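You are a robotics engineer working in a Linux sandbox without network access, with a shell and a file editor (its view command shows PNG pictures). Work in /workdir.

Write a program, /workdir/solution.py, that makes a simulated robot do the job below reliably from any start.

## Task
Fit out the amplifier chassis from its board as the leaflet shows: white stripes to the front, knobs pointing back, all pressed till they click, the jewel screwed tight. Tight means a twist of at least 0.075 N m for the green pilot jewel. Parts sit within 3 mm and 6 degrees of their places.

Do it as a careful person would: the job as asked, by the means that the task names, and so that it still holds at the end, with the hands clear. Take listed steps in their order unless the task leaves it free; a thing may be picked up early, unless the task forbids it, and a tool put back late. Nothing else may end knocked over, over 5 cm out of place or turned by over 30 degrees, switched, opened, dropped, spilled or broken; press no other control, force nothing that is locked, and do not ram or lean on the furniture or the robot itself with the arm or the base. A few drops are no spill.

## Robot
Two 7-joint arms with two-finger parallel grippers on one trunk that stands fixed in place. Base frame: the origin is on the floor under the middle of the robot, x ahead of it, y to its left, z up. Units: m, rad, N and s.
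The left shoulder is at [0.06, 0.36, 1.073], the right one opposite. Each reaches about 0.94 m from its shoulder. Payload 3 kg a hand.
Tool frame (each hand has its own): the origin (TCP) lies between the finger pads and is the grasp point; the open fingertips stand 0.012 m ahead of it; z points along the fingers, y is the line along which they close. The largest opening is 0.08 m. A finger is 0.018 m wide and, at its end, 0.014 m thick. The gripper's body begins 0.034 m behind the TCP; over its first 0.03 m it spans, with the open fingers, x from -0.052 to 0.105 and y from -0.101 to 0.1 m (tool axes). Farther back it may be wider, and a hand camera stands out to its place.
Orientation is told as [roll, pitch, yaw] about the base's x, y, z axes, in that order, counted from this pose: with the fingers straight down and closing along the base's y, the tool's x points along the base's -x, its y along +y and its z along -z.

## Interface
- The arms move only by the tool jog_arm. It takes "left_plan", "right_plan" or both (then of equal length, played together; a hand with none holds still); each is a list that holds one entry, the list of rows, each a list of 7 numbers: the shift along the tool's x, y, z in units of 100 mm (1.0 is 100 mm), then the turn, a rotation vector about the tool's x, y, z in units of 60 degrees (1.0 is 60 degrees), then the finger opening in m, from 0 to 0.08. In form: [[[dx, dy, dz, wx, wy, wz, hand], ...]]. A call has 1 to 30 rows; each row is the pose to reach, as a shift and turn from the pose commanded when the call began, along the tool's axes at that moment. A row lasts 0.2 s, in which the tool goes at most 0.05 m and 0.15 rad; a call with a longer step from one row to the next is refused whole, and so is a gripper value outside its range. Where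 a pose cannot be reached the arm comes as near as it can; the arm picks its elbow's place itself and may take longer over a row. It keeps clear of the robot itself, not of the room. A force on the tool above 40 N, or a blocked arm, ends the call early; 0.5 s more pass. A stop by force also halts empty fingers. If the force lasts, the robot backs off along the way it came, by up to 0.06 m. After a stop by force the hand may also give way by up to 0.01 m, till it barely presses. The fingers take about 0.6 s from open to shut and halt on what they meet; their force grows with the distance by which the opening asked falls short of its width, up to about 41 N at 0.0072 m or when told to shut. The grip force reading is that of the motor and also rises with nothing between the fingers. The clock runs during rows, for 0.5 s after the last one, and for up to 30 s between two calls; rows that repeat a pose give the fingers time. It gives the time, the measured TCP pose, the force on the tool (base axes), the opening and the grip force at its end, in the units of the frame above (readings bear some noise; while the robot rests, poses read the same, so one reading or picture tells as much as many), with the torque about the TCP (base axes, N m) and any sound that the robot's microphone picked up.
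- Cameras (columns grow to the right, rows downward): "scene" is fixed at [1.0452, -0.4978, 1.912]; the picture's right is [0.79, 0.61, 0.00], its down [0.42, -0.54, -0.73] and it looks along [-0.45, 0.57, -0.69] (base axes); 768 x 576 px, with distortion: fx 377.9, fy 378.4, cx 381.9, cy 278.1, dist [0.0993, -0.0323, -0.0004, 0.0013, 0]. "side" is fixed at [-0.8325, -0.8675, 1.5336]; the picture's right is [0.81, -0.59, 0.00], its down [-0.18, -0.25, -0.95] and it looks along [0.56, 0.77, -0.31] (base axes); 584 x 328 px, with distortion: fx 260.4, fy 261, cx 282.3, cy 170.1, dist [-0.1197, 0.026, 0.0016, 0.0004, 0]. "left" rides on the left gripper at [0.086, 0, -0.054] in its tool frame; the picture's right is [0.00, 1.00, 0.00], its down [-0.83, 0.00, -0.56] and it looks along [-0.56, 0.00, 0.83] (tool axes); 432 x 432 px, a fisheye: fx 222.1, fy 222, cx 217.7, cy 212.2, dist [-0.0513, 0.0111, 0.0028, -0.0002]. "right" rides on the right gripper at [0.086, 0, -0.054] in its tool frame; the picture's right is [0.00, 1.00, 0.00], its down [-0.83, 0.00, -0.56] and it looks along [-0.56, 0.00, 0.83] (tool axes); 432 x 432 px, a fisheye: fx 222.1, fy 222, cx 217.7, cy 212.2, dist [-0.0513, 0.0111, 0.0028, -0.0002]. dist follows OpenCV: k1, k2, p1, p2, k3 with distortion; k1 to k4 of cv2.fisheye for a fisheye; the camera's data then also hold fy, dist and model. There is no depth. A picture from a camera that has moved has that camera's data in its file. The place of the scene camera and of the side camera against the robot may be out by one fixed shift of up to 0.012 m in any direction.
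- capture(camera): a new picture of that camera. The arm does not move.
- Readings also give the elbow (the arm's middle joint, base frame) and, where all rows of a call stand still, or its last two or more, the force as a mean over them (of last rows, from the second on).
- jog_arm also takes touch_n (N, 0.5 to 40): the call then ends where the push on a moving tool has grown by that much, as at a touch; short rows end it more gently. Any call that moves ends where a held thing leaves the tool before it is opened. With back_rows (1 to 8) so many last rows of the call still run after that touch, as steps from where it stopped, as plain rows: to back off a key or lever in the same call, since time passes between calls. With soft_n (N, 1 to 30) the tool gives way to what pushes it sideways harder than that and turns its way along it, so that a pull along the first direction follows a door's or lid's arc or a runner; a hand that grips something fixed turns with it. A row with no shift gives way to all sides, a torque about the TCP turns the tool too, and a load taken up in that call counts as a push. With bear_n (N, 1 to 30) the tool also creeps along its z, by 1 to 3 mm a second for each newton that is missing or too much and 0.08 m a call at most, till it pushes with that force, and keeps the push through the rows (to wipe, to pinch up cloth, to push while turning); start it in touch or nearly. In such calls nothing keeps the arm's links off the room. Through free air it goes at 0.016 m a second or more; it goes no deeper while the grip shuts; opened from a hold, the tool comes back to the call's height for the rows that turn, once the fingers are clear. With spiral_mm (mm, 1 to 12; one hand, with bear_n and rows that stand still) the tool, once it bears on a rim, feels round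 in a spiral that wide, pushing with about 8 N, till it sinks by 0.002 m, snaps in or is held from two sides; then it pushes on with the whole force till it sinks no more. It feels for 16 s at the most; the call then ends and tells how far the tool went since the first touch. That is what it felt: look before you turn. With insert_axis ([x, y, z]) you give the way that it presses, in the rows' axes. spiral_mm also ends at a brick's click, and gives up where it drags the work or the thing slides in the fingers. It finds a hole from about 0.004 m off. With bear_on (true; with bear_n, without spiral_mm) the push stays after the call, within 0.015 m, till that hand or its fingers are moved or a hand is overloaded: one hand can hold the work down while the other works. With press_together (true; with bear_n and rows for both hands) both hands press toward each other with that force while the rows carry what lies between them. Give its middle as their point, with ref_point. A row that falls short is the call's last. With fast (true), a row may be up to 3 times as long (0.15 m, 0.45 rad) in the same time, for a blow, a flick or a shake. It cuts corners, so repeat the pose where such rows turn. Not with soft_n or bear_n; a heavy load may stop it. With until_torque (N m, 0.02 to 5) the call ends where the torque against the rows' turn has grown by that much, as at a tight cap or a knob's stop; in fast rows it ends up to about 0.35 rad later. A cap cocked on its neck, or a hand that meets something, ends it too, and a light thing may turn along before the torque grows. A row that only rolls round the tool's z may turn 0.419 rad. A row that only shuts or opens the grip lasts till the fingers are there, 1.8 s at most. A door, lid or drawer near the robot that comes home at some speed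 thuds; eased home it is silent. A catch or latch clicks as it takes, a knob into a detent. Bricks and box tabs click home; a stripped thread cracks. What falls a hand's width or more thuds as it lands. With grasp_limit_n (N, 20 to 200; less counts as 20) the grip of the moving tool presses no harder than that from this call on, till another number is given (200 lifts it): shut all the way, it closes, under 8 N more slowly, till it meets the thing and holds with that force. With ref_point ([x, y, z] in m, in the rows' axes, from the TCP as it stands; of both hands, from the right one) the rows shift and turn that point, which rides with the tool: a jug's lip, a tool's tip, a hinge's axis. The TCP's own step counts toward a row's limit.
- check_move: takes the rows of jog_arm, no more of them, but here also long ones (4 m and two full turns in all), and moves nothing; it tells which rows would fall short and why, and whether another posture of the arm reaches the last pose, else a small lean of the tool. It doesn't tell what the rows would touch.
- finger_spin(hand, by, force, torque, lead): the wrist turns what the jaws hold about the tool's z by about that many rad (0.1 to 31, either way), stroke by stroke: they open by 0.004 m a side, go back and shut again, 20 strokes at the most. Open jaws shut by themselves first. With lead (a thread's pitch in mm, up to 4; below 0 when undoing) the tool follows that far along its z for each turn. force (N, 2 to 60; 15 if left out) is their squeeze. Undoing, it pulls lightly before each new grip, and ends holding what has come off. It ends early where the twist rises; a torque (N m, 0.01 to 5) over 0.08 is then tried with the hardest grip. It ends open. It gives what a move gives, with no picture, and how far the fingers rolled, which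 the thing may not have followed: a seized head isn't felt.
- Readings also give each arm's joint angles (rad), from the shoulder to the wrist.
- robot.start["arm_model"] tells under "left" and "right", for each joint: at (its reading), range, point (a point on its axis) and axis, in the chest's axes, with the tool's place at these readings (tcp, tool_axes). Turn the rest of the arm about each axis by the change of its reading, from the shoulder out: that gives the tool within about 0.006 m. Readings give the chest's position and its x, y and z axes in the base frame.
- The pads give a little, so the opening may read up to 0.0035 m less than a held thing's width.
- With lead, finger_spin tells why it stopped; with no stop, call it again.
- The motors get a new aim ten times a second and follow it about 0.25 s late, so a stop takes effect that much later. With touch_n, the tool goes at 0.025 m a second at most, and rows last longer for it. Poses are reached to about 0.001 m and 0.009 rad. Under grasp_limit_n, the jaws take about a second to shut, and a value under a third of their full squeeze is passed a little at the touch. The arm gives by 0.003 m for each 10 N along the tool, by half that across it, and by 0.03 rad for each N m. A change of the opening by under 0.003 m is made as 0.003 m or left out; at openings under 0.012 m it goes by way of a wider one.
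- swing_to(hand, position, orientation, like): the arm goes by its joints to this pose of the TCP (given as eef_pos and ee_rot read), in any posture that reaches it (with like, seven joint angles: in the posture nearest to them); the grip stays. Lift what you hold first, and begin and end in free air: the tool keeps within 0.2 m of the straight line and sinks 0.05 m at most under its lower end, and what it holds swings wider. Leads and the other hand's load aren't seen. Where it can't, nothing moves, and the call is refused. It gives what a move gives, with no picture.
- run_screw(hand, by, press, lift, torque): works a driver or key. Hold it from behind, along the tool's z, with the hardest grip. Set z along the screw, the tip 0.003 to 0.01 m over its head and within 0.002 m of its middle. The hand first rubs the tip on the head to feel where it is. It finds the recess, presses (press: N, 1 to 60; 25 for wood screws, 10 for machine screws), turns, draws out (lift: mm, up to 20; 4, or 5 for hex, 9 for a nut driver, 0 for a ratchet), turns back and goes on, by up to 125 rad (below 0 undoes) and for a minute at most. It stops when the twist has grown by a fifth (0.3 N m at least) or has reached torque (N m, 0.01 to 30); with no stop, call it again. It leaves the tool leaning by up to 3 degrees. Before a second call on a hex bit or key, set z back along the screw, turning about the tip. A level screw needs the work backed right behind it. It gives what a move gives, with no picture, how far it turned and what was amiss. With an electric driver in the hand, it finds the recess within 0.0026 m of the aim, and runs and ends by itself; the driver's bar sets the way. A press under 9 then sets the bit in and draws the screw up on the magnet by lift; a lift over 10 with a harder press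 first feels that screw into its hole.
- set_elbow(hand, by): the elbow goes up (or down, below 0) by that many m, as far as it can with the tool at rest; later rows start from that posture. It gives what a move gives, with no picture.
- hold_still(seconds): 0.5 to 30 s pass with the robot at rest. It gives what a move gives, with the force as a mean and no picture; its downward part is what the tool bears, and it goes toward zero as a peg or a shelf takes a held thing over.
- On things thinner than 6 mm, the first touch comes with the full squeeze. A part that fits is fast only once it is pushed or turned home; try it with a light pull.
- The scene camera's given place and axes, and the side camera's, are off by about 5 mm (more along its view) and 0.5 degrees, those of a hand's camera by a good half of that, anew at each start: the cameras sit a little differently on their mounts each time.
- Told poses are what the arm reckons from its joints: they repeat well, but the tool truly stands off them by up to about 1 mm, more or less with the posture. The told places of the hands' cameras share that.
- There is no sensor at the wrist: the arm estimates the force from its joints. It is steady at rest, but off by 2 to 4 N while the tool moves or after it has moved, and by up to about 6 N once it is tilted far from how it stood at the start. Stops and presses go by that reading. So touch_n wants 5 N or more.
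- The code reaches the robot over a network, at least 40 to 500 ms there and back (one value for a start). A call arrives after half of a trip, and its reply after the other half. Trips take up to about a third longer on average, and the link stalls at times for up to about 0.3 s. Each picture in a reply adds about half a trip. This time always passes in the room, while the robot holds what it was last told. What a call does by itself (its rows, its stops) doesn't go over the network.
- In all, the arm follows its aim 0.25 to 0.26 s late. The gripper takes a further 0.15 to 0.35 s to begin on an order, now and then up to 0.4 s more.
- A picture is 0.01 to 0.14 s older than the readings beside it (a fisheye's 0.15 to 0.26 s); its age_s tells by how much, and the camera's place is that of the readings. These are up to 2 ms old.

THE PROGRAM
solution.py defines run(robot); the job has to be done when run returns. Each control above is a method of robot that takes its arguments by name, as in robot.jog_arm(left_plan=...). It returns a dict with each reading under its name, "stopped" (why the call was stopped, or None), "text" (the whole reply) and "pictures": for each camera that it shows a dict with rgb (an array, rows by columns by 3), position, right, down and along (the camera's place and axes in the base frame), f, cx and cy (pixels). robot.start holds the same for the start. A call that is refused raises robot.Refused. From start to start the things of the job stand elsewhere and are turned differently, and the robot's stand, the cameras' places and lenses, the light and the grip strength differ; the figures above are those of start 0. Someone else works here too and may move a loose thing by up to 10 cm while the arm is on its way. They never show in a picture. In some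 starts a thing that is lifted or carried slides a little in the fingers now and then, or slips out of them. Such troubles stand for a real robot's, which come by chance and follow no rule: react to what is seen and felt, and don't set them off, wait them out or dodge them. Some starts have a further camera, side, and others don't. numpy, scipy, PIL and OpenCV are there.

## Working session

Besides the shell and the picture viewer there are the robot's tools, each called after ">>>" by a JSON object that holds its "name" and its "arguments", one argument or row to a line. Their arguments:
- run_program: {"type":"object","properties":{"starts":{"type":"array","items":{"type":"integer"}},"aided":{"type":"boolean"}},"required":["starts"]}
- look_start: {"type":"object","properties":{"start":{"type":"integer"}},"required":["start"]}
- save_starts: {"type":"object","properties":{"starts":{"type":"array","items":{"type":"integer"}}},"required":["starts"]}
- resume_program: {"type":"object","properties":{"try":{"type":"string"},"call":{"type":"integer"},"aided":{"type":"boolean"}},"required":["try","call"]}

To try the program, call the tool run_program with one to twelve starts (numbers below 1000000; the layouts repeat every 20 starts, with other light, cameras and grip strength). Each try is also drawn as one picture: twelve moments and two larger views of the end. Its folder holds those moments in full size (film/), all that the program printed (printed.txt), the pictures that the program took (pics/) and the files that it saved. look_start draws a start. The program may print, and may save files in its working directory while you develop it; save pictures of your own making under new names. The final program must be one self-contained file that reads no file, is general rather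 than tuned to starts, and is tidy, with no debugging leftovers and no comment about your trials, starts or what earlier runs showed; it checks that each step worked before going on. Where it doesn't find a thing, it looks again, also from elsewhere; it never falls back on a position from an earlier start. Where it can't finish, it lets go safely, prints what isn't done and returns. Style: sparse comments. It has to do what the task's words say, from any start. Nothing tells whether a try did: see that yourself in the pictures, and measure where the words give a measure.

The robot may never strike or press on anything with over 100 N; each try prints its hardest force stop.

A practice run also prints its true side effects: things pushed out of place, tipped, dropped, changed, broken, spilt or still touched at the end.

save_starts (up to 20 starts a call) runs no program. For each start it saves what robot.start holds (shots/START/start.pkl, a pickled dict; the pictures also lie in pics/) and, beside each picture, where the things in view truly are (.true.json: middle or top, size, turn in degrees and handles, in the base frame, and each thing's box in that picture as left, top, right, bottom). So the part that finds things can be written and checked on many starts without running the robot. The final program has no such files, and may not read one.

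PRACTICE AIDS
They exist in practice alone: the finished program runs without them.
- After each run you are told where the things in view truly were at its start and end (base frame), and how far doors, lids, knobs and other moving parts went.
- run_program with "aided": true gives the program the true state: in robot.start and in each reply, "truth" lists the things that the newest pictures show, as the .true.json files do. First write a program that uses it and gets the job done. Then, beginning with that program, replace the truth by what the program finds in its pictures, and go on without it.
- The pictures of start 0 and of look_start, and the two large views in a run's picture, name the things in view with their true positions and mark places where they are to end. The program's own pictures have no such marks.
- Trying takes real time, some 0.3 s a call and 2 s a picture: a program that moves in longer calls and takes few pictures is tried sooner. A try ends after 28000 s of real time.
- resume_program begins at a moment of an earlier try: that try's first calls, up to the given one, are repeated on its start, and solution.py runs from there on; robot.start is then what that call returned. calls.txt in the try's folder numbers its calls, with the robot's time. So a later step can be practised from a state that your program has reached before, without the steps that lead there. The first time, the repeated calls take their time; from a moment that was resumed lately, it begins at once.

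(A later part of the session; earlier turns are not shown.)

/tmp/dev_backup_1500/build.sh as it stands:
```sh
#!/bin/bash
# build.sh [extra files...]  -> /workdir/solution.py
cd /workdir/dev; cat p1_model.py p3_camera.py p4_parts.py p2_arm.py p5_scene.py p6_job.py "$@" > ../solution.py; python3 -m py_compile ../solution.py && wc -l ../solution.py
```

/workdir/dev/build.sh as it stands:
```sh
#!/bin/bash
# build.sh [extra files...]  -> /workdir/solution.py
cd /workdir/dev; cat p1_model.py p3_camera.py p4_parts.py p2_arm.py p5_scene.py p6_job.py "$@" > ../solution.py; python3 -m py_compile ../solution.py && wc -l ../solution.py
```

```bash
cd /workdir/dev; cat p6_job.py
```

```text
# ---------------------------------------------------------------- choosing grips

NOTCH = rad(5)
YAWS, TILTS = np.arange(-36, 36) * NOTCH, np.arange(-2, 7) * NOTCH
SUMS = (np.arange(72)[:, None] + np.arange(72)) % 72
EASY = 0.005
LEGIBLE, CLEAR = 0.06, 0.2        # weights of a mark's readings


@dataclass
class Leg:
    """One carry of an upright part, to a rest or, where that is None, to its place."""
    arm: Arm
    tilt: float
    take: float
    put: float
    turn: float
    rest: np.ndarray = None


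def ease(arms, relief, kind, seat, skew=0.0):
    """How well a hand fits round an upright part at that seat, by arm, tilt and yaw; 0 where it does not."""
    poses = lattice(*(seat + kind.grip * UP)[:, None], TILTS, YAWS + skew, [0.0])[0, 0, 0, :, :, 0][..., [0, 1, 2, 4, 3, 5]]
    reached = np.array([arm.reaches(poses) for arm in arms])
    wanted, room = reached.any(0) & (np.abs(YAWS) < rad(121)), np.zeros(poses.shape[:2])
    room[wanted] = relief.room(poses[wanted], kind.opening)
    return reached * (room > 0) * (room + 0.004 - 0.0008 * np.abs(YAWS) - 0.003 * np.abs(TILTS)[:, None])


def grips(here, there):
    """Ease of a carry by arm, tilt, the notches that it turns the part, and the yaw of the grip."""
    return np.minimum(here[:, :, None], there[:, :, SUMS])


def next_leg(arms, scene, part, goal, turn, direct):
    """The first of up to three carries that bring the part, now at that turn, to its place the right way round."""
    kind, relief = part.kind, scene.relief(part)
    notches = round((turn - scene.chassis.yaw) / NOTCH) % 72
    skew = wrap(turn - notches * NOTCH)
    start, end = ease(arms, relief, kind, part.seat, skew), ease(arms, relief, kind, goal, scene.chassis.yaw)
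    if kind is JEWEL:
        end[:, TILTS != 0] = 0
    arrived = (np.arange(72) == 0) | (not kind.keyed)

    def onward(here, there, worth):
        return np.minimum(grips(here, there).max((0, 1, 3)), worth[SUMS]).max(1)

    def best(options):
        worth, rest, there, later = max(((onward(start, there, later)[notches], rest, there, later)
                                         for rest, there, later in options), key=lambda option: option[0])
        table = (grips(start, there) + 0.01 * (start[:, :, None] + there[:, :, SUMS])) * (later[SUMS[notches]] > worth - 1e-6)[:, None]
        side, tilt, swing, yaw = np.unravel_index(table.argmax(), table.shape)
        return worth, Leg(arms[side], TILTS[tilt], YAWS[yaw] + skew, YAWS[SUMS[swing, yaw]] + scene.chassis.yaw,
                          SUMS[notches, swing] * NOTCH + scene.chassis.yaw, rest)

    worth, leg = best([(None, end, arrived * 1.0)]) if direct else (0, None)
    if worth < EASY and len(rests := scene.rests(part)):
        tables = [ease(arms, relief, kind, rest, scene.chassis.yaw) for rest in rests]
        after = [onward(table, end, arrived * 1.0) for table in tables]
        longer = [np.max([onward(table, *then) for then in zip(tables, after)], 0) for table in tables]
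        for later in (after, longer):
            relay = best(zip(rests, tables, later))
            if worth < EASY and relay[0] > worth + 0.001:
                worth, leg = relay
    return leg if worth > 0 else None


def fallen_grips(arm, part, near_rest):
    """Poses that close the hand across a part that lies or leans, and how good a hold each is for righting it."""
    kind, across = part.kind, ring(part.axis, YAWS)
    across = across[np.abs(across[:, 2]) < 0.4]
    heights = [kind.height / 2] if kind.squat else np.arange(kind.grip, 0.003, -0.004)
    k, tilt, height, back = lattice(np.arange(len(across)), rad(np.arange(-40, 31, 10)), heights,
                                    np.arange(0, 0.0105 if kind.radius > 0.012 else 0.0065, 0.003)).reshape(-1, 4).T
    x, y, z = across[k.astype(int)].T
    poses = backed(np.c_[part.seat + np.outer(height, part.axis), arm.wound(np.arctan2(-x, y)), tilt, np.arcsin(z)], back[:, None])
    upright = np.arctan2(*-(part.axis @ tool_axes(poses))[:, ::2].T)
    if kind.squat:
        fit, flaw = near_rest, 0.01 * np.abs(upright - upright.clip(rad(-45), rad(20)))
    else:
        askew = np.abs(np.abs(upright) - np.pi / 2)
        high = near_rest & (height > 0.027 + 0.012 * askew)
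        low = (height < kind.grip - 0.024 - 0.012 * askew) & (upright > 0) & (not near_rest)
        from_top = near_rest & (height == kind.grip) & (np.abs(upright - rad(10)) < rad(21))
        fit = from_top | ((high | low) & (askew < rad(25)))
        flaw = np.where(from_top, 0, 0.003 + 0.006 * askew + 0.08 * np.abs(height - kind.height / 2))
    fit = fit & arm.reaches(poses)
    return poses[fit], (0.04 - flaw - 0.5 * back - 0.005 * np.abs(z) - 0.0005 * np.abs(poses[:, 3]))[fit]


def second_grip(giver, heights, tilts):
    """A pose in which the other hand can grip the upright part that the giver holds; None if the hands would touch."""
    seat, axis = giver.load.at(giver.pose)
    poses = np.array([pose_at(seat + height * axis, giver.sign * np.pi / 2, tilt) for height in heights for tilt in tilts])
    gaps = KDTree(placed(giver.pose, hand(giver.width))).query(placed(poses, hand(giver.width)))[0].min(1)
    return poses[np.minimum(gaps, 0.009).argmax()] if gaps.max() > 0.005 else None


# ---------------------------------------------------------------- the job

class Job:
    def __init__(self, robot):
        self.arms = [Arm(robot, 'left'), Arm(robot, 'right')]
        self.scene = None
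        self.stops = 0

    def other(self, arm):
        return self.arms[arm is self.arms[0]]

    # ---- getting about

    def go(self, arm, goal):
        relief, origin = self.scene.relief(), arm.pose
        goal = shifted(goal, relief.rise(goal, PALM) * UP)
        if not arm.move(*relief.route(arm, goal, arm.shape())):
            self.stops += 1
            arm.move(*relief.route(arm, origin, arm.shape()), step=0.015)
            raise (Setback if self.stops < 4 else Trouble)(f'the {arm.side} arm was stopped on its way')
        arm.settle()

    def park(self, arm):
        rest = pose_at((0.55, 0.3 * arm.sign, self.scene.chassis.origin[2] + 0.18))
        if np.linalg.norm(arm.pose - rest) > 0.01:
            self.go(arm, rest)

    def travel(self, arm, goal):
        self.park(self.other(arm))
        self.go(arm, goal)

    def look_round(self, point, arm=None, yaws=(60, 0, -60)):
        """Views of a point of the chassis frame from several sides."""
        point = self.scene.chassis.at(point, 0.105)
        arm = arm or min(self.arms, key=lambda a: apart(a.shoulder, point))
        arm.opening = 0.08
        offsets = np.insert(lattice(np.arange(-0.12, 0.03, 0.02), np.arange(-0.12, 0.13, 0.02), [0.0], rad([0, 10, 20]), [0.0]).reshape(-1, 5), 3, 0, 1)
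        relief, views = self.scene.relief(), []
        for yaw in sorted(rad(yaws), reverse=arm.pose[3] > 0):
            poses = pose_at(point, self.scene.chassis.yaw + yaw) + offsets
            rise = relief.rise(poses, arm.shape())
            poses[:, 2] += rise
            cost = np.linalg.norm(offsets[:, :2], axis=1) + 2 * rise + 0.06 * offsets[:, 4] + (arm.reach(poses) < 0.012)
            self.travel(arm, poses[cost.argmin()])
            views.append(arm.look())
        return views

    # ---- finding things

    def find_chassis(self):
        for x in (0.62, 0.7, 0.52):
            for arm in self.arms:
                arm.move(pose_at((x, 0.2 * arm.sign, 1.18)), rest=2)
            views = [arm.look() for arm in self.arms]
            match, chassis = spot_chassis(views)
            if match > 0.5:
                self.scene = Scene(chassis)
                self.place_leaflet(views)
                return
        raise Trouble('the chassis was not found')

    def place_leaflet(self, views):
        contrast, leaflet = spot_leaflet(views, self.scene.chassis)
        if contrast > 0.35:
            self.scene.leaflet = leaflet

    def calibrate(self, views, level=None):
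        for slack in (0.02, 0.006, 0.003)[level is not None:]:
            seen = [s for view in views for s in sightings(view, self.scene.chassis, socket_marks(), slack)]
            if len(seen) < 2 * len(views):
                raise Setback('too few sockets showed')
            self.scene.chassis, misses = adjust(self.scene.chassis, seen, [arm.camera.mount for arm in self.arms], level)
        if np.median(misses) > 1:
            raise Setback('the sockets did not fit the chassis')

    def feel_deck(self, arm):
        arm.opening = 0.0
        self.travel(arm, pose_at(self.scene.chassis.at((PILOT[0], -0.01), 0.03), self.scene.chassis.yaw))
        if arm.shift(-0.032 * UP, step=0.003, rest=0, touch_n=6):
            raise Setback('the deck was not felt')
        level = arm.measured()[2] - 0.012
        arm.shift(0.03 * UP)
        return level

    def survey(self):
        self.find_chassis()
        views = [v for arm in self.arms[::-1] for v in self.look_round((0, 0.09 * arm.sign), arm)]
        self.calibrate(views)
        self.calibrate(views, self.feel_deck(self.arms[0]))
        scene = self.scene
        balance(views, scene.chassis)
        scene.marks = socket_marks() + printed_marks(views, scene.chassis)
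        self.place_leaflet(views)
        for sign in (1, -1):
            scene.search(self.look_round((0, 0.27 * sign)), (BOARD[0][0], 0.275 * sign), (BOARD[1][0], 0.085), fallen=False)
        scene.cups = [np.r_[scene.chassis.local(part.seat)[:2], BOARD_LEVEL + (part.kind.cup or PEG)]
                      for part in scene.parts if part.known and not part.kind.squat]
        return True

    def seek(self, kind):
        """Looks for what has strayed where it was last seen, then all over the board."""
        scene = self.scene
        last = [scene.chassis.local(part.seat)[:2] for part in scene.strayed()]
        for centre in last + [(x, y) for x in (0.04, -0.08) for y in (0.28, 0.1, -0.1, -0.28)]:
            if scene.strayed() or not scene.loose(kind):
                views = self.look_round(centre)
                scene.check(views)
                scene.search(views, centre, (0.12, 0.12))
        for part in scene.strayed():
            part.seat = None

    # ---- handling

    def take(self, arm, part, pose, lead):
        """Goes in along lead, grips the part and lifts it a little."""
        kind = part.kind
        arm.move(shifted(pose, -lead))
        part.known = False
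        arm.move(pose, step=0.005, touch_n=7)
        load = Load.held_at(arm.pose, part, part.seat, part.axis)
        if np.linalg.norm((arm.pose - pose)[:3]) > (0.003 if part.upright else 0.009) or load.offset > 0.0095:
            arm.move(shifted(pose, -lead))
            raise Setback(f'the hand met something on its way to the {kind.name}')
        arm.jaws(0.0)
        if not arm.holds(kind):
            arm.jaws(kind.opening)
            arm.move(shifted(pose, -lead))
            raise Setback(f'the grip missed the {kind.name}')
        arm.load, arm.source = load, pose if part.upright else None
        arm.shift((kind.pins + 0.012) * UP, step=0.006)

    def pick(self, part, leg):
        """Takes an upright part after a close look at it; gives the yaw at which to put it."""
        arm, kind, scene = leg.arm, part.kind, self.scene
        arm.opening = kind.opening
        self.travel(arm, pose_at(part.seat + (kind.height + 0.035) * UP, leg.take, leg.tilt))
        view = arm.look()
        scene.follow(view)
        scene.check([view])
        score, seat, _ = refine(kind, scene.masked([view], part), part.seat, UP, 0.0015 * np.eye(3)[:2], colour_weight=1)
        part.known &= score > GONE and apart(seat, part.seat) < 0.005
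        if scene.strayed():
            raise Setback(f'things round the {kind.name} have moved')
        part.seat = (part.seat + seat) / 2
        scene.read_mark(part, [view])
        turn, weight = part.mark()
        self.take(arm, part, pose_at(part.seat + kind.grip * UP, leg.take, leg.tilt), -(kind.height - kind.grip + 0.016) * UP)
        return leg.put + (wrap(leg.turn - turn - leg.put + leg.take) if weight > LEGIBLE else 0)

    def inspect(self, arm):
        """Sees how the part sits in the hand."""
        view, pose, load = arm.look(), arm.measured(), arm.load
        score, *seen = in_hand(load.part.kind, view, pose, load.at(pose)[1], load.grip)
        if score > 0.35:
            load.correct(Load.held_at(pose, load.part, *seen))
        return view

    def bring(self, arm, seat, yaw, headroom, lean=0.0):
        """Holds the part over a seat of the chassis frame; gives the pose that has it there."""
        self.travel(arm, arm.load.pose_for(self.scene.chassis.world(seat) + headroom * UP, yaw, lean))
        self.scene.follow(self.inspect(arm))
        home = arm.load.pose_for(self.scene.chassis.world(seat), yaw, lean)
        arm.move(shifted(home, max(headroom, arm.pose[2] - home[2], self.scene.relief().rise(home, PALM)) * UP), step=0.01)
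        arm.settle()
        return home

    def release(self, arm, kind):
        arm.load = None
        arm.jaws(kind.opening)
        arm.shift((kind.height - kind.grip + 0.03) * UP)
        arm.settle()

    def set_down(self, arm, seat, yaw, mark=(0.0, 0.0), lean=0.0):
        part = arm.load.part
        seat = self.scene.chassis.local(seat)
        home = self.bring(arm, seat, yaw, part.kind.pins + 0.01, lean)
        arm.lower(shifted(home, -0.012 * UP))
        if not part.kind.squat and arm.measured()[2] > home[2] + 0.004:
            arm.feel_round(8, 4)
            if arm.measured()[2] > home[2] + 0.006:
                raise Setback(f'the {part.kind.name} did not come to stand')
        part.put(self.scene.chassis.world(seat) + (arm.measured() - home)[:3] * [1, 1, 0])
        part.readings, part.known = [mark], not lean
        self.release(arm, part.kind)

    def put_back(self, arm):
        load, source, arm.source = arm.load, arm.source, None
        self.set_down(arm, load.part.seat, source[3])

    def press_in(self, arm, seat, yaw):
        kind = arm.load.part.kind
        home = self.bring(arm, seat, yaw, kind.travel + 0.006 + (0.045 if kind is SHIELD else 0))

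        def gap():
            return arm.measured()[2] - home[2]

        arm.clicked = False
        arm.lower(shifted(home, -0.003 * UP))
        first = gap()
        if kind.travel - 0.003 < first < kind.travel + 0.004:
            arm.shift(-0.02 * UP, step=0.0015, rest=0, touch_n=14)
        if not arm.clicked and gap() > kind.travel - 0.0035 and (gap() > first - 0.0015 or gap() > kind.travel - 0.001):
            arm.feel_round(30 if first < kind.travel + 0.004 else 8, 4)
        if not arm.clicked and gap() > kind.travel - 0.0025 + 0.0015 * (kind is not SHIELD):
            raise Setback(f'the {kind.name} did not enter its place')
        for force in (30, 40):
            if not arm.clicked:
                arm.shift(-0.04 * UP, step=0.0015, rest=0, touch_n=force)
        self.release(arm, kind)
        if not arm.clicked:
            self.press_on_top(arm, kind, self.scene.chassis.world(seat), yaw)

    def press_on_top(self, arm, kind, seat, yaw):
        arm.jaws(0.0)
        tilt = arm.pose[4]
        top = backed(pose_at(seat + kind.height * UP, yaw, tilt), 0.012)
        arm.move(shifted(top, (kind.travel + 0.008) * UP))
        arm.move(shifted(top, -0.035 * UP), step=0.002, rest=0, touch_n=40)
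        home = arm.measured()[2] < top[2] + 0.002 + 0.009 * abs(tilt)
        arm.shift(0.03 * UP)
        if not (arm.clicked or home):
            raise Trouble(f'the {kind.name} does not click home')

    def screw_on(self, arm, seat, yaw):
        home = self.bring(arm, seat, yaw, JEWEL.travel + 0.006)
        arm.lower(shifted(home, -0.003 * UP))
        if arm.measured()[2] > home[2] + 0.001:
            arm.feel_round(8, 3)
        if arm.measured()[2] > home[2] + 0.003:
            raise Setback('the jewel did not go onto its thread')
        start = (arm.measured()[:3] + self.scene.chassis.world(seat) + JEWEL.grip * UP) / 2
        arm.load = None
        arm.jaws(JEWEL.opening)

        def stroke(turns, angle, force, torque):
            # The hand's body clears the transformer only within a quarter turn from here.
            arm.move(pose_at(start - min(turns, THREAD_TURNS) * THREAD_PITCH * UP, self.scene.chassis.yaw + rad(52)))
            return arm.spin(angle, force, torque)

        for turns in np.arange(0, THREAD_TURNS + 1.5, 0.25):
            if stroke(turns, np.pi / 2, 15, 0.1) and turns >= THREAD_TURNS - 1:
                break
        tight = any([stroke(turns, 0.5, 25, 0.13) for _ in range(2)]) or stroke(turns, 0.5, 25, 0.09)
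        self.release(arm, JEWEL)
        if not tight:
            raise Trouble('the jewel does not come tight')

    # ---- parts that have fallen

    def near_rest(self, arm, part):
        relief = self.scene.relief(part)
        return any(ease([arm], relief, part.kind, rest).any() for rest in self.scene.rests(part))

    def pick_fallen(self, part):
        kind, relief = part.kind, self.scene.relief(part)
        options = [(arm, *fallen_grips(arm, part, self.near_rest(arm, part))) for arm in self.arms]
        best = []
        for arm, poses, worth in options:
            room = np.minimum(*(relief.room(backed(poses, by), kind.opening) for by in (0, 0.025)))
            best += [(worth[k] + min(room[k], 0.009), arm, poses[k]) for k in np.flatnonzero(room)]
        if not best:
            return self.make_room(part, np.vstack([poses for _, poses, _ in options]))
        _, arm, pose = max(best, key=lambda option: option[0])
        arm.opening = kind.opening
        self.travel(arm, backed(pose, 0.05))
        self.take(arm, part, pose, 0.035 * tool_axes(pose)[:, 2])

    def make_room(self, fallen, poses):
        """Moves the standing part aside that is most in the way of those grips."""
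        scene = self.scene
        standing = [part for part in scene.parts if part.known and part.upright and not part.fitted]
        poses = poses[scene.relief(fallen, *standing).room(poses, fallen.kind.opening) > 0]

        def clashes(part, seat):
            there = [(seat if other is part else other.seat, other.kind) for other in standing]
            points = placed(poses, hand(fallen.kind.opening)[::3])
            return sum((within(points, at, kind.radius + 0.004) & (points[..., 2] < at[2] + kind.height + 0.004)).sum(1)
                       for at, kind in there).min()

        moves = [(clashes(part, rest), part, rest) for part in standing if len(poses) and apart(part.seat, fallen.middle) < 0.16
                 for rest in scene.rests(part)]
        for count, part, rest in sorted(moves, key=lambda move: move[0]):
            relief = scene.relief(part)
            table = grips(*(ease(self.arms, relief, part.kind, seat) for seat in (part.seat, rest)))
            table = table * (np.abs(wrap(part.mark()[0] + np.arange(72) * NOTCH)) < 1.2)[:, None] if part.kind.keyed else table
            if table.any() and count < clashes(None, None):
                side, tilt, swing, yaw = np.unravel_index(table.argmax(), table.shape)
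                return self.carry(part, Leg(self.arms[side], TILTS[tilt], YAWS[yaw], YAWS[SUMS[swing, yaw]],
                                            part.mark()[0] + swing * NOTCH, rest))
        raise Trouble(f'there is no room to take the fallen {fallen.kind.name}')

    def hand_over(self, giver):
        """The other hand takes the part from above or, while this hand is in the way of that, by its foot."""
        taker, part = self.other(giver), giver.load.part
        kind, aside = part.kind, np.array([0, -0.17 * giver.sign, 0.03])
        meeting = self.scene.chassis.at((-0.105, -0.05 * giver.sign), 0.135)
        self.travel(giver, giver.load.pose_for(meeting, -giver.sign * np.pi / 2 * np.sign(giver.load.tilt)))
        pose = second_grip(giver, [kind.grip], rad([15, 25])) if self.near_rest(taker, part) else None
        if pose is None:
            pose = second_grip(giver, np.arange(kind.grip - 0.027, 0.001, -0.002), [np.pi / 2])
        if pose is None:
            raise Trouble(f'the {kind.name} cannot be handed over')
        before = backed(pose, 0.06)
        taker.opening = kind.opening + 0.008
        self.go(taker, shifted(before, aside))
        if not (taker.move(before) and taker.move(pose, step=0.005, touch_n=8)):
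            taker.move(before, shifted(before, aside))
            raise Setback('the hands could not meet')
        taker.settle()
        taker.jaws(0.0)
        if taker.holds(kind):
            taker.load, giver.load = Load.held_at(pose, part, *giver.load.at(giver.pose)), None
            taker.source = None
        free = taker if giver.load else giver
        free.jaws(kind.opening + 0.008)
        free.move(backed(free.pose, 0.05), backed(free.pose, 0.05) + [0, 0.15 * free.sign, 0.03, 0, 0, 0])
        if giver.load:
            raise Setback('the second hand missed the part')

    def stow(self, arm):
        """Stands the part on a rest. A squat one may be let go leaning, and tips over from there."""
        load, scene = arm.load, self.scene
        leans = {load.tilt - np.clip(load.tilt, rad(low), rad(30)) for low in (-50, -40, -30)} if load.part.kind.squat else [0.0]
        options = list(product(scene.rests(load.part), YAWS[np.abs(YAWS) < rad(121)], leans))
        poses = np.array([load.pose_for(*option) for option in options]).reshape(-1, 6)
        room = scene.relief().room(poses, load.part.kind.opening) * arm.reaches(poses)
        if not room.any():
            raise Trouble(f'there is no room to put the {load.part.kind.name} down')
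        worth = room + [0.03 - 0.001 * abs(yaw) - 0.02 * abs(lean) - 0.01 * apart(rest, arm.pose[:3]) for rest, yaw, lean in options]
        rest, yaw, lean = options[np.where(room > 0, worth, -1).argmax()]
        self.set_down(arm, rest, yaw, lean=lean)

    # ---- the order of things

    def plan(self, part, seat):
        """The part's next leg. A stripe that does not show is to the back; a knob without a pointer is upside down."""
        scene = self.scene
        if part.kind.keyed and part.mark()[1] < CLEAR:
            scene.read_mark(part, self.look_round(scene.chassis.local(part.seat) - [0.02, 0, 0], yaws=(45, 0, -45)))
        hidden = part.kind.keyed and part.mark()[1] < LEGIBLE
        if hidden and part.kind is KNOB:
            return part.put(part.seat + KNOB.height * UP, -UP)
        return next_leg(self.arms, scene, part, scene.chassis.world(seat), np.pi if hidden else part.mark()[0], not hidden)

    def carry(self, part, leg):
        self.set_down(leg.arm, leg.rest, self.pick(part, leg), (leg.turn, min(part.mark()[1], CLEAR) / 2))

    def fit(self, part, leg, seat):
        (self.screw_on if part.kind is JEWEL else self.press_in)(leg.arm, seat, self.pick(part, leg))
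        part.put(self.scene.chassis.world(seat) - (part.kind is JEWEL) * THREAD_TURNS * THREAD_PITCH * UP)
        part.fitted = True
        self.confirm(leg.arm, part)
        return True

    def advance(self, kind, seat):
        """Moves a part of that kind one leg on; True once it is in its place."""
        self.seek(kind)
        parts, relays = self.scene.loose(kind), []
        for part in parts:
            leg = part.upright and self.plan(part, seat)
            if leg and leg.rest is None:
                return self.fit(part, leg, seat)
            relays += [(part, leg)] * bool(leg)
        fallen = [part for part in parts if not part.upright]
        if not (relays or fallen):
            raise Trouble(f'there is no way to move the {kind.name}' if parts else f'no {kind.name} was found')
        return self.carry(*relays[0]) if relays else self.pick_fallen(fallen[0])

    def confirm(self, arm, part):
        def shows(views):
            score, seat, _ = refine(part.kind, views, part.seat, UP, 0.001 * np.eye(3)[:2], rounds=4, count=60, colour_weight=1)
            return score > GONE and apart(seat, part.seat) < 0.004

        if not (shows([arm.look()]) or shows(self.look_round(self.scene.chassis.local(part.seat)))):
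            raise Trouble(f'the {part.kind.name} does not show in its place')

    def empty_hands(self):
        while arm := next((arm for arm in self.arms if arm.load), None):
            if arm.source is not None:
                self.put_back(arm)
            elif arm.load.part.kind.squat or abs(arm.load.tilt) < rad(45):
                self.stow(arm)
            else:
                self.hand_over(arm)

    def let_go(self):
        """Lays whatever is still held on the front of the deck."""
        for arm in self.arms:
            if arm.load:
                above = pose_at(self.scene.chassis.at((PILOT[0] + 0.012, 0.03), 0.11), -arm.sign * np.pi / 2)
                self.travel(arm, above)
                arm.lower(shifted(above, -0.1 * UP))
                self.release(arm, arm.load.part.kind)

    def persist(self, action, *arguments):
        """Repeats the action until it gives something."""
        for _ in range(12):
            try:
                self.empty_hands()
                if action(*arguments):
                    return
            except Setback as setback:
                print(f'{setback}; trying again')
        raise Trouble('too many tries failed')

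    def stand_clear(self):
        for arm in self.arms:
            self.park(arm)
        return True

    def run(self):
        left = list(STEPS)
        try:
            self.persist(self.survey)
            while left:
                kind, place, height = left[0]
                self.persist(self.advance, kind, np.array([*place, height]))
                print(f'fitted the {left.pop(0)[0].name}')
        except Trouble as trouble:
            print(f'{trouble}; not done:', ', '.join(kind.name for kind, _, _ in left))
        if self.scene:
            with suppress(Trouble):
                self.let_go()
            with suppress(Trouble):
                self.persist(self.stand_clear)


def run(robot):
    Job(robot).run()
```

```bash
cd /workdir/dev; cat spy.py drops.py lg h.py ed.py mont.py
```

```text
# ======== dev wrapper
import pickle, time, traceback, functools
np.set_printoptions(precision=1, suppress=True, linewidth=200)
NAMES = {JEWEL: 'green pilot jewel', KNOB: 'oxblood pointer knob', POWER: 'tall power valve', RECTIFIER: 'brown-based rectifier valve',
         CAN: 'blue filter can', PREAMP: 'small preamp valve', SHIELD: 'valve shield'}
LOG = open('log.txt', 'w'); _print = print
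class S: loud = 0; t = 0; n = 0; truth = []; job = None; depth = 0; tag = ''; lifts = 0; keep = True; seed = 0; drop = None; chance = staticmethod(lambda kind: None)
def out(*a, loud=False):
    line = f'{S.t:6.1f} ' + '  ' * S.depth + ' '.join(map(str, a)); _print(line, file=LOG, flush=True)
    if loud and S.loud < 5: S.loud += 1; _print(' '.join(line.split())[:120])
def print(*a): out('>>', *a, loud=str(a[0]).startswith('FAILED') or 'not done' in str(a[0]))
def P(p): return f"{np.array(p[:3])*1000}{np.degrees(p[3:]).round().astype(int) if len(p) > 3 else ''}"
def true_of(kind, near):
    ts = [t for t in S.truth if t['name'] == NAMES[kind]]
    return min(ts, key=lambda t: np.linalg.norm(np.array(t['centre']) - near), default=None)
def versus(kind, seat, axis, turn=None):
    mid = seat + axis * (kind.height - kind.pins) / 2; t = true_of(kind, mid)
    if not t: return '(no truth)'
    return f"err {(mid - t['centre']) * 1000} truth yaw {t.get('yaw', 0) + 90:.0f} tilt {t.get('tilt')}" + ('' if turn is None else f' est {np.degrees(turn[0]):.1f} w {turn[1]:.2f}')
def inject(robot, k):
    side, left, opening = S.drop; rows = k.get(side + '_plan', [None])[0]
    if rows is None or rows[0][6] > 0 or 'touch_n' in k or 'bear_n' in k:
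        if rows is not None and S.tag != 'take': S.drop = None
        return robot.jog_arm(**k)
    rows = np.array(rows); path = np.cumsum(np.linalg.norm(np.diff(rows[:, :3], axis=0, prepend=0), axis=1)) / 10
    if path[-1] < left: S.drop = side, left - path[-1], opening; return robot.jog_arm(**k)
    i = int(np.argmax(path >= left)); rows = rows[np.minimum(np.arange(min(i + 2, 30)), min(i + 1, len(rows) - 1))]; rows[i:, 6] = opening; S.drop = None
    r = robot.jog_arm(**{side + '_plan': [rows.tolist()]}); out('DROP at', P(r[side + '_eef_pos']), r.get('heard'))
    r = robot.jog_arm(**{side + '_plan': [[[0.0] * 7]]}); r['stopped'] = 'the held thing left the tool'; return r
class Spy:
    def __init__(s, robot): s.r = robot; s.start = robot.start; s.Refused = robot.Refused; s.last = robot.start
    def __getattr__(s, name):
        def call(**k):
            r = inject(s.r, k) if name == 'jog_arm' and S.drop else getattr(s.r, name)(**k)
            if name == 'capture':
                S.n += 1; S.truth = r.get('truth', [])
                if S.keep: pickle.dump({**s.last, **r, 'tag': S.tag}, open(f'v{S.n:03d}.pkl', 'wb'))
                return r
            S.t = r.get('time', S.t); s.last = r
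            extra = [l[:75] for l in r['text'].split('\n') if not l.startswith(('time', 'left_', 'right_', 'chest', 'left joints', 'right joints', 'stops so far'))]
            opts = {a: b for a, b in k.items() if not a.endswith('plan') and a not in ('insert_axis', 'hand', 'lead')}
            side = k.get('hand') or ('left' if 'left_plan' in k else 'right')
            if extra or 'bear_n' in opts:
                bad = any(w in r['text'] for w in ('limit', 'blocked', 'out of reach', 'short', 'thud', 'crack'))
                out('.', side[0], opts, P(r[side + '_eef_pos']), r[side + '_wrist_force'], r[side + '_width'], *extra, '!!' * bad)
            return r
        return call
def wrapped(cls, name, before=None, after=None):
    f = getattr(cls, name)
    @functools.wraps(f)
    def g(*a, **k):
        if before: out(name, before(*a, **k))
        S.depth += 1; old, S.tag = S.tag, name; t0 = time.process_time()
        try: r = f(*a, **k)
        finally: S.depth -= 1; S.tag = old
        if after:
            text = after(r, *a, **k)
            if text: out(f'{name} #{S.n} ({time.process_time() - t0:.0f}s)', text)
        return r
    setattr(cls, name, g)
def chassis_err(scene):
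    t = [t for t in S.truth if t['name'] == 'amplifier chassis']
    return f"chassis {P(scene.chassis.origin)} {np.degrees(scene.chassis.yaw):.2f}" + (f" truth {np.array(t[0]['centre']) * 1000 + [1.5, 0, -11]} {t[0]['yaw'] + 90}" if t else '')
def dump(scene, name):
    pickle.dump((scene.chassis.origin, scene.chassis.yaw, scene.leaflet and (scene.leaflet.origin, scene.leaflet.yaw), scene.cups, scene.marks[7:],
                 [(p.kind.name, p.seat, p.axis, p.known, p.fitted, p.readings) for p in scene.parts], [(a.camera.mount, a.camera.grey) for a in S.job.arms]), open(name, 'wb'))
_put = Part.put
def put(self, seat, axis=UP):
    _put(self, seat, axis)
    if S.tag == 'search': out('found', self.kind.name, P(seat), axis.round(2).tolist() if axis[2] < 1 else '', versus(self.kind, seat, axis))
Part.put = put
wrapped(Job, 'find_chassis', after=lambda r, j: chassis_err(j.scene) + f' leaflet {j.scene.leaflet and P(j.scene.leaflet.origin)}')
wrapped(Job, 'calibrate', after=lambda r, j, *a: chassis_err(j.scene))
wrapped(Job, 'place_leaflet', after=lambda r, j, v: f'{j.scene.leaflet and P([*j.scene.leaflet.origin, j.scene.leaflet.yaw])}')
wrapped(Job, 'look_round', after=lambda r, j, *a, **k: ' '.join(P(v.eye) for v in r))
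wrapped(Scene, 'search', before=lambda s, *a, **k: dump(s, f's{S.n:03d}.pk') or [p.kind.name for p in s.parts if not p.known], after=lambda r, s, *a, **k: f'missing {[p.kind.name for p in s.parts if not p.known]}')
wrapped(Scene, 'check', after=lambda r, s, v: s.strayed() and f'strayed {[(p.kind.name, versus(p.kind, p.seat, p.axis)) for p in s.strayed()]}')
wrapped(Job, 'plan', after=lambda l, j, p, s: f'{p.kind.name} {P(p.seat)} ' + (f"{l.arm.side} take/put/tilt/turn {np.degrees([l.take, l.put, l.tilt, l.turn]).round()} rest {None if l.rest is None else P(l.rest)}" if l else 'NONE') + f' mark {np.degrees(p.mark()[0]):.0f} {p.mark()[1]:.2f}')
wrapped(Job, 'take', before=lambda j, a, p, pose, lead: f'{p.kind.name} #{S.n} {P(pose)} ' + versus(p.kind, p.seat, p.axis, p.mark() if p.kind.keyed else None))
wrapped(Job, 'inspect', after=lambda r, j, a, *x, **k: f'tilt {np.degrees(a.load.tilt):.1f} grip {a.load.grip * 1000:.1f} ' + versus(a.load.part.kind, *a.load.at(a.measured())))
wrapped(Job, 'bring', after=lambda r, j, *a: f'home {P(r)} ' + chassis_err(j.scene))
wrapped(Job, 'confirm', after=lambda r, j, a, p: p.kind.name + ' ' + versus(p.kind, p.seat, UP) + ('' if a.clicked or p.kind is JEWEL else ' !! NO CLICK'))
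wrapped(Job, 'pick_fallen', before=lambda j, p: dump(j.scene, f'u{S.n:03d}.pk') or f'!! {p.kind.name} {P(p.seat)} {p.axis.round(2).tolist()}')
for n in ('press_on_top', 'put_back'): wrapped(Job, n, before=lambda *a: '!!')
def held(j):
    a = next(a for a in j.arms if a.load); a.look(); return f'{a.side} tilt {np.degrees(a.load.tilt):.0f} grip {a.load.grip * 1000:.1f} off {a.load.offset * 1000:.1f} ' + versus(a.load.part.kind, *a.load.at(a.measured()))
wrapped(Job, 'hand_over', before=lambda j, g: held(j), after=lambda r, j, g: held(j))
for n in ('set_down', 'stow', 'make_room'): wrapped(Job, n, before=lambda *a, **k: '')
_take = Job.take
def take(job, arm, part, pose, lead):
    _take(job, arm, part, pose, lead); S.lifts += 1; length = S.chance(part.kind)
    S.drop = length and (arm.side, length, 2 * part.kind.radius + 0.006)
Job.take = take
def loose_truth(job):
    return [(t['name'].split()[-2][:5] + t['name'].split()[-1][:3], [round(1000 * c) for c in t['centre']], t['tilt'], round(t['yaw'])) for t in S.truth if t['name'] in NAMES.values() and t['tilt'] > 4]
wrapped(Job, 'seek', after=lambda r, j, k: loose_truth(j) and f'FALLEN {loose_truth(j)}')
def restored(job, blob):
    o, y, leaf, cups, marks, parts, cams = pickle.loads(blob); s = job.scene = Scene(Frame(o, y)); s.leaflet = leaf and Frame(*leaf); s.cups = cups; s.marks = socket_marks() + marks
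    s.parts = [Part({k.name: k for k in NAMES}[n], *rest) for n, *rest in parts]
    for a, c in zip(job.arms, cams): a.camera = Camera(*c)
def guarded(job, body):
    S.job = job; S.seed = int(job.arms[0].reply['pictures']['left']['cx'] * 1000) if 'left' in job.arms[0].reply.get('pictures', {}) else 0
    try: body()
    except Exception as e: out(repr(e) if isinstance(e, Trouble) else traceback.format_exc()[-700:]); _print(traceback.format_exc()[-200:])
    if job.scene: dump(job.scene, 'end.pk')
def run(robot):
    job = Job(Spy(robot)); guarded(job, job.run)


CHANCE, MOST = 0.3, 4
def run(robot):
    job = Job(Spy(robot))
    def body():
        rng = np.random.default_rng(S.seed); left = [MOST]
        def chance(kind):
            if left[0] and any(a.load and a.source is not None for a in job.arms) and rng.random() < CHANCE:
                left[0] -= 1; return rng.uniform(0.06, 0.14)
        S.chance = chance
        job.persist(job.survey)
        for kind, place, height in STEPS:
            try: job.persist(job.advance, kind, np.array([*place, height])); print('fitted', kind.name)
            except Trouble as t:
                print('FAILED', t); job.stops = 0; job.let_go()
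        job.persist(job.stand_clear)
    guarded(job, body)
#!/bin/bash
# lg RUN [from] [to]
sed 's/stopped in row [0-9]* ([a-z]* hand): the force on the tool changed.*/T/; s/stopped in row [0-9]* ([a-z]* hand)//; s/  */ /g; s/^ //' /workdir/runs/$1/log.txt | grep -v -E 'look_round|place_leaflet' | awk -v a=${2:-0} -v b=${3:-99999} '$1+0>=a && $1+0<=b || $1+0==0' | cut -c1-${W:-190}
import pickle,glob,os,sys,time
src=''.join(open(f'/workdir/dev/{n}.py').read() for n in ('p1_model','p3_camera','p4_parts','p2_arm','p5_scene','p6_job'))
open('/tmp/sol.py','w').write(src); sys.path.insert(0,'/tmp'); import sol as _m; globals().update({k:v for k,v in _m.__dict__.items() if not k.startswith('__')})
from PIL import Image
np.set_printoptions(precision=2,suppress=True,linewidth=160)
RUNS=[d for d in sorted(glob.glob('/workdir/runs/01[23]_start*')) if os.path.exists(d+'/s_right5.pkl')]
class Stub:
    def __init__(s,r): s.start=r
    def capture(s,camera): return s.start
def mk(r,side,cam):
    a=Arm(Stub(r),side); a.camera=cam; v=a.look(); v.pose,v.r,v.side=a.measured(),r,side; v.p=v.pose[:3]; v.R=tool_axes(v.pose)
    return v
def ld(f,cams):
    r=pickle.load(open(f,'rb')); side=list(r['pictures'])[0]
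    return mk(r,side,cams[side])
def zero(): return {'left':Camera(),'right':Camera()}
def calib(d):
    o,y,m=pickle.load(open(d+'/calib.pk','rb')); cams={s:Camera(m[s]) for s in m}; ch=Frame(o,y)
    sv=[ld(f'{d}/s_{s}{k}.pkl',cams) for s in m for k in range(6)]
    balance([v for v in sv if v.p[2]<1.1],ch)
    return ch,cams,sv
def tile(ims,cols,out='/tmp/m.png'):
    ims=[np.clip(i,0,255).astype(np.uint8) for i in ims]; ims=[np.dstack([i]*3) if i.ndim==2 else i for i in ims]
    h=max(i.shape[0] for i in ims); w=max(i.shape[1] for i in ims); M=np.zeros((h*((len(ims)+cols-1)//cols),w*cols,3),np.uint8)
    for k,i in enumerate(ims): M[(k//cols)*h:(k//cols)*h+i.shape[0],(k%cols)*w:(k%cols)*w+i.shape[1]]=i
    Image.fromarray(M).save(out)
NAMES = {JEWEL: 'green pilot jewel', KNOB: 'oxblood pointer knob', POWER: 'tall power valve', RECTIFIER: 'brown-based rectifier valve', CAN: 'blue filter can', PREAMP: 'small preamp valve', SHIELD: 'valve shield'}
KINDS={n:k for k,n in NAMES.items()}; BYNAME={k.name:k for k in NAMES}
def true_parts(r):
    return [(KINDS[t['name']],np.array([*t['centre'][:2],t['foot_top_z'][1]-KINDS[t['name']].height]),wrap(rad(t['yaw']+90)),t['tilt']) for t in r['truth'] if t['name'] in KINDS]
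def restore(f):
    o,y,leaf,cups,marks,parts,cams=pickle.load(open(f,'rb')); s=Scene(Frame(o,y)); s.leaflet=leaf and Frame(*leaf); s.cups=cups; s.marks=socket_marks()+marks
    s.parts=[Part(BYNAME[n],*rest) for n,*rest in parts]
    return s,{'left':Camera(*cams[0]),'right':Camera(*cams[1])}
def arms0():
    r=pickle.load(open('/workdir/shots/0/start.pkl','rb')); return [Arm(Stub(r),s) for s in ('left','right')]
def overlay(k,v,seat,axis,size=110,zoom=3):
    fl,ri,_=skin(k); to=v.eye-seat; up=to@axis; fr=unit(to-up*axis); out=to@fr; sd=np.cross(axis,fr)
    P=[]
    for r,h,sg,n0,n1,_ in fl.T:
        c=(r-n1*(up-h)/n0)/out
        if abs(c)<1: P.append(seat+h*axis+r*(c*fr+sg*np.sqrt(1-c*c)*sd))
    for r,h,a,b0,b1,n0,n1 in ri.T:
        if max(b0*(out*np.cos(a)-r)+b1*(up-h),n0*(out*np.cos(a)-r)+n1*(up-h))>0: P.append(seat+h*axis+r*(np.cos(a)*fr+np.sin(a)*sd))
    uv=v.project(np.array(P)); c=uv.mean(0); size=max(size,1.15*np.ptp(uv,axis=0).max()); z=330/size
    M=np.array([[-z,0,165+z*c[0]],[0,-z,165+z*c[1]]]); im=cv2.warpAffine(np.clip(v.rgb*1.3,0,255).astype(np.uint8),M,(330,330),flags=cv2.INTER_CUBIC)
    for p in uv: cv2.circle(im,tuple((M@[*p,1]).round().astype(int)),1,(255,0,0),-1)
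    return im
import os; os.chdir('/workdir/dev')
def sub(f,*pairs):
    s=open(f).read()
    for a,b in pairs:
        assert s.count(a)==1,(f,a,s.count(a)); s=s.replace(a,b)
    open(f,'w').write(s)
def between(f,a,b,new):
    s=open(f).read(); i=s.index(a); j=s.index(b,i) if b else len(s); open(f,'w').write(s[:i]+new+s[j:])
import sys,pickle,numpy as np
from PIL import Image
def load(f):
    if f.endswith('.pkl'):
        r=pickle.load(open(f,'rb')); return Image.fromarray(list(r['pictures'].values())[0]['rgb'])
    return Image.open(f).convert('RGB')
def mont(ims,cols,out='/tmp/m.png'):
    w=max(i.size[0] for i in ims);h=max(i.size[1] for i in ims)
    rows=(len(ims)+cols-1)//cols
    M=Image.new('RGB',(w*cols,h*rows))
    for k,i in enumerate(ims): M.paste(i,((k%cols)*w,(k//cols)*h))
    M.save(out)
if __name__=='__main__':
    # scale cols rot crop files
    sc=float(sys.argv[1]);cols=int(sys.argv[2]);rot=int(sys.argv[3]);crop=eval(sys.argv[4])
    ims=[]
    for f in sys.argv[5:]:
        i=load(f)
        if crop: i=i.crop(crop)
        i=i.resize((int(i.size[0]*sc),int(i.size[1]*sc)),Image.BICUBIC)
        if rot: i=i.rotate(rot)
        ims.append(i)
    mont(ims,cols)
```

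```bash
cd /workdir/dev; ./build.sh
```

```text
1544 ../solution.py
```

>>> {"name": "run_program", "arguments": {
  "starts": [32]
}}

```text
start 32: the program ran to its end; ended at 329 s after 101 calls; force stops 0; side effects: va jewel on the floor; picture: runs/028_start32/film.png
truly, at the start (base frame, m): blue filter can middle [0.75, 0.365, 0.934], turned -65.0 degrees; brown-based rectifier valve middle [0.75, 0.29, 0.937], turned -120.0 degrees; tall power valve middle [0.825, 0.29, 0.947], turned -75.0 degrees; tall power valve middle [0.825, 0.365, 0.947], turned -110.0 degrees; small preamp valve middle [0.825, -0.172, 0.924], turned -90.0 degrees; small preamp valve middle [0.825, -0.227, 0.924], turned -90.0 degrees; small preamp valve middle [0.825, -0.282, 0.924], turned -90.0 degrees; valve shield middle [0.75, -0.172, 0.926], turned -90.0 degrees; valve shield middle [0.75, -0.227, 0.926], turned -90.0 degrees; valve shield middle [0.75, -0.282, 0.926], turned -90.0 degrees; oxblood pointer knob middle [0.68, 0.29, 0.904], turned -50.0 degrees; oxblood pointer knob middle [0.68, 0.365, 0.904], turned -115.0 degrees; green pilot jewel middle [0.68, -0.225, 0.903], turned -90.0 degrees; flux cleaner spray trigger middle [0.955, -0.39, 1.06], turned to -0.0 degrees (shut 0.0, open 20.0); pedal enclosure middle [0.925, -0.24, 0.895], turned 180.0 degrees; flux cleaner spray middle [0.955, -0.42, 0.992], turned -90.0 degrees
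truly, at the end (base frame, m): blue filter can middle [0.75, 0.365, 0.934], turned -65.0 degrees; brown-based rectifier valve middle [0.75, 0.29, 0.937], turned -120.0 degrees; tall power valve middle [0.825, 0.29, 0.947], turned -75.0 degrees; tall power valve middle [0.825, 0.365, 0.947], turned -110.0 degrees; small preamp valve middle [0.825, -0.172, 0.924], turned -90.0 degrees; small preamp valve middle [0.825, -0.227, 0.924], turned -90.0 degrees; small preamp valve middle [0.825, -0.282, 0.924], turned -90.0 degrees; valve shield middle [0.75, -0.172, 0.926], turned -90.0 degrees; valve shield middle [0.75, -0.227, 0.926], turned -90.0 degrees; valve shield middle [0.75, -0.282, 0.926], turned -90.0 degrees; oxblood pointer knob middle [0.68, 0.29, 0.904], turned -50.0 degrees; oxblood pointer knob middle [0.68, 0.365, 0.904], turned -115.0 degrees; amplifier chassis middle [0.763, 0.05, 0.954], turned -90.0 degrees; amplifier kit board middle [0.755, 0.05, 0.894], turned -90.0 degrees; amplifier leaflet middle [0.751, 0.643, 1.013], turned -87.0 degrees; pedal enclosure middle [0.925, -0.24, 0.895], turned 180.0 degrees
truly, parts that move: flux cleaner spray trigger turns from 0 (shut) to 20 (open) degrees: -0 at the start, -0 to -0 on the way, -0 at the end; tester bay spring contact slides from 0 (shut) to 5 (open) mm: -0 at the start, -0 to -0 on the way, -0 at the end; cell tester test button slides from 0 (shut) to 4 (open) mm: -0 at the start, -0 to -0 on the way, -0 at the end
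the jewel does not show in its place; not done: jewel, knob, knob, power valve, power valve, rectifier, filter can, preamp valve, preamp valve, preamp valve, shield, shield, shield
```

```bash
cd /workdir/runs/028_start32; ls . film pics | head -80; cat printed.txt; cut -c1-260 calls.txt | tail -62
```

```text
.:
calls.txt
film
film.png
pics
printed.txt
solution.py

film:
00_0s.png
01_21s.png
02_39s.png
03_51s.png
04_72s.png
05_91s.png
06_113s.png
07_157s.png
08_207s.png
09_237s.png
10_285s.png
11_329s.png

pics:
000_left.json
000_left.png
000_right.json
000_right.png
000_scene.json
000_scene.png
000_side.json
000_side.png
003_left.json
003_left.png
004_right.json
004_right.png
008_right.json
008_right.png
013_right.json
013_right.png
017_right.json
017_right.png
021_left.json
021_left.png
024_left.json
024_left.png
027_left.json
027_left.png
036_left.json
036_left.png
038_left.json
038_left.png
042_left.json
042_left.png
049_right.json
049_right.png
051_right.json
051_right.png
055_right.json
055_right.png
058_right.json
058_right.png
065_right.json
065_right.png
074_left.json
074_left.png
081_left.json
081_left.png
122_left.json
122_left.png
125_left.json
125_left.png
127_left.json
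127_left.png
129_left.json
129_left.png
the jewel does not show in its place; not done: jewel, knob, knob, power valve, power valve, rectifier, filter can, preamp valve, preamp valve, preamp valve, shield, shield, shield
40 75.5 s capture
41 78.5 s jog_arm
42 79.7 s jog_arm
43 79.9 s capture
44 84.8 s jog_arm
45 85.0 s capture
46 86.5 s jog_arm
47 88.2 s jog_arm
48 89.6 s jog_arm
49 91.1 s jog_arm
50 95.2 s jog_arm
51 95.4 s capture
52 96.9 s jog_arm
53 98.6 s jog_arm
54 100.0 s jog_arm
55 101.5 s jog_arm
56 105.8 s jog_arm
57 109.2 s jog_arm
58 109.4 s capture
59 110.8 s jog_arm
60 112.6 s jog_arm
61 114.0 s jog_arm
62 115.5 s jog_arm
63 118.4 s jog_arm
64 118.6 s capture
65 120.1 s jog_arm
66 121.7 s jog_arm
67 139.1 s jog_arm
68 140.8 s jog_arm
69 144.0 s jog_arm
70 157.4 s finger_spin
71 158.8 s jog_arm
72 175.8 s finger_spin
73 179.4 s jog_arm
74 189.8 s finger_spin
75 193.3 s jog_arm
76 206.7 s finger_spin
77 208.1 s jog_arm
78 221.1 s finger_spin
79 222.5 s jog_arm
80 237.4 s finger_spin
81 239.6 s jog_arm
82 254.6 s finger_spin
83 256.8 s jog_arm
84 270.1 s finger_spin
85 271.5 s jog_arm
86 284.5 s finger_spin
87 285.9 s jog_arm
88 299.0 s finger_spin
89 300.4 s jog_arm
90 313.2 s finger_spin
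91 314.6 s jog_arm
92 316.1 s jog_arm
93 316.4 s capture
94 318.3 s jog_arm
95 318.6 s capture
96 321.6 s jog_arm
97 321.8 s capture
98 324.8 s jog_arm
99 325.1 s capture
100 328.1 s jog_arm
101 329.3 s jog_arm
```

View /workdir/runs/028_start32/film.png

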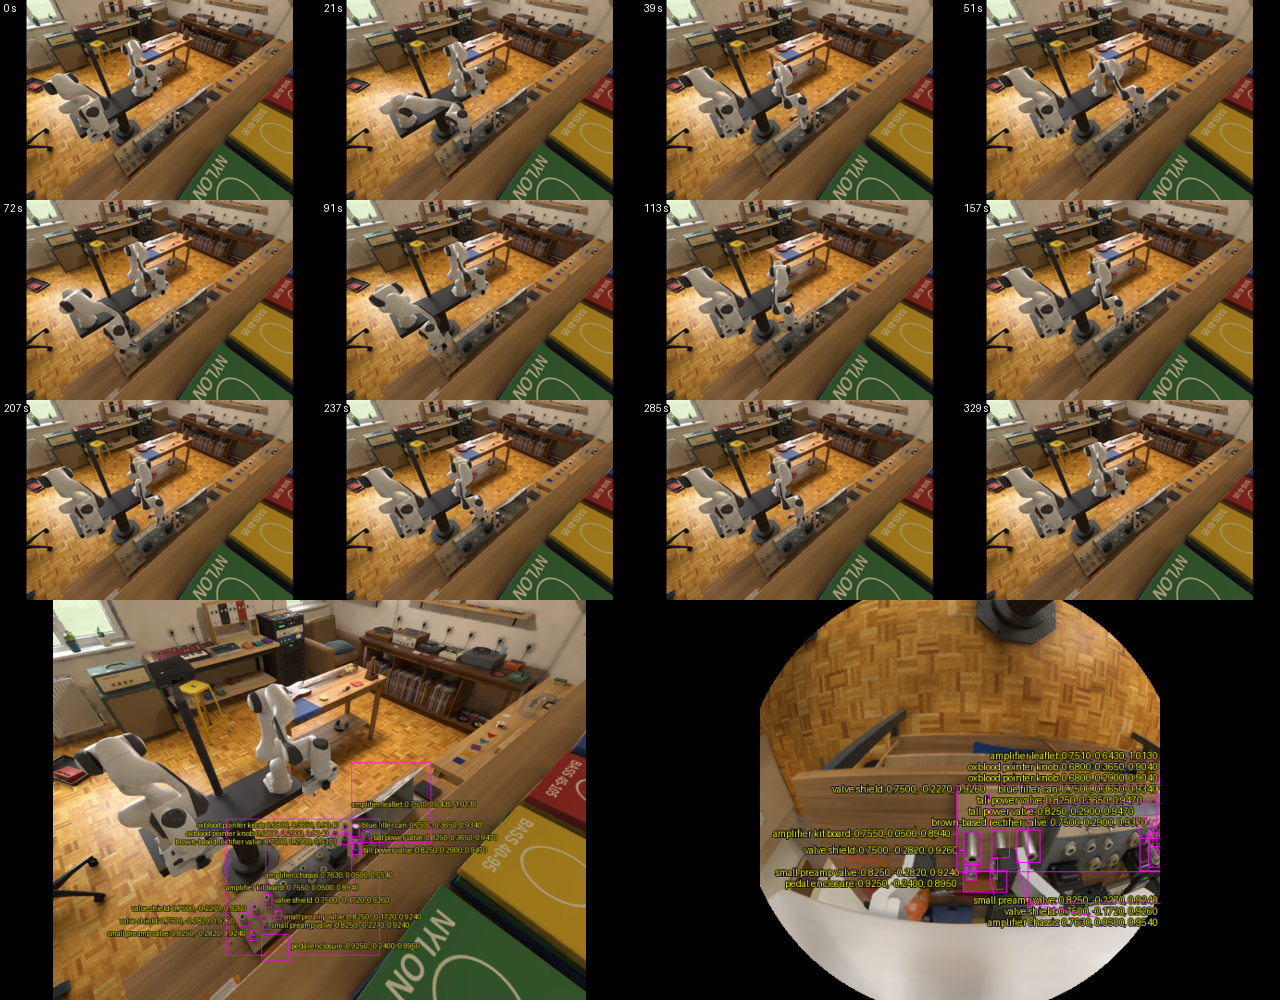

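```bash
cd /workdir/runs/028_start32/pics; python3 /workdir/dev/mont.py 1.6 3 180 "(86,120,346,380)" 058_right.png 065_right.png 074_left.png 081_left.png 122_left.png 127_left.png
```

```text
(no output)
```

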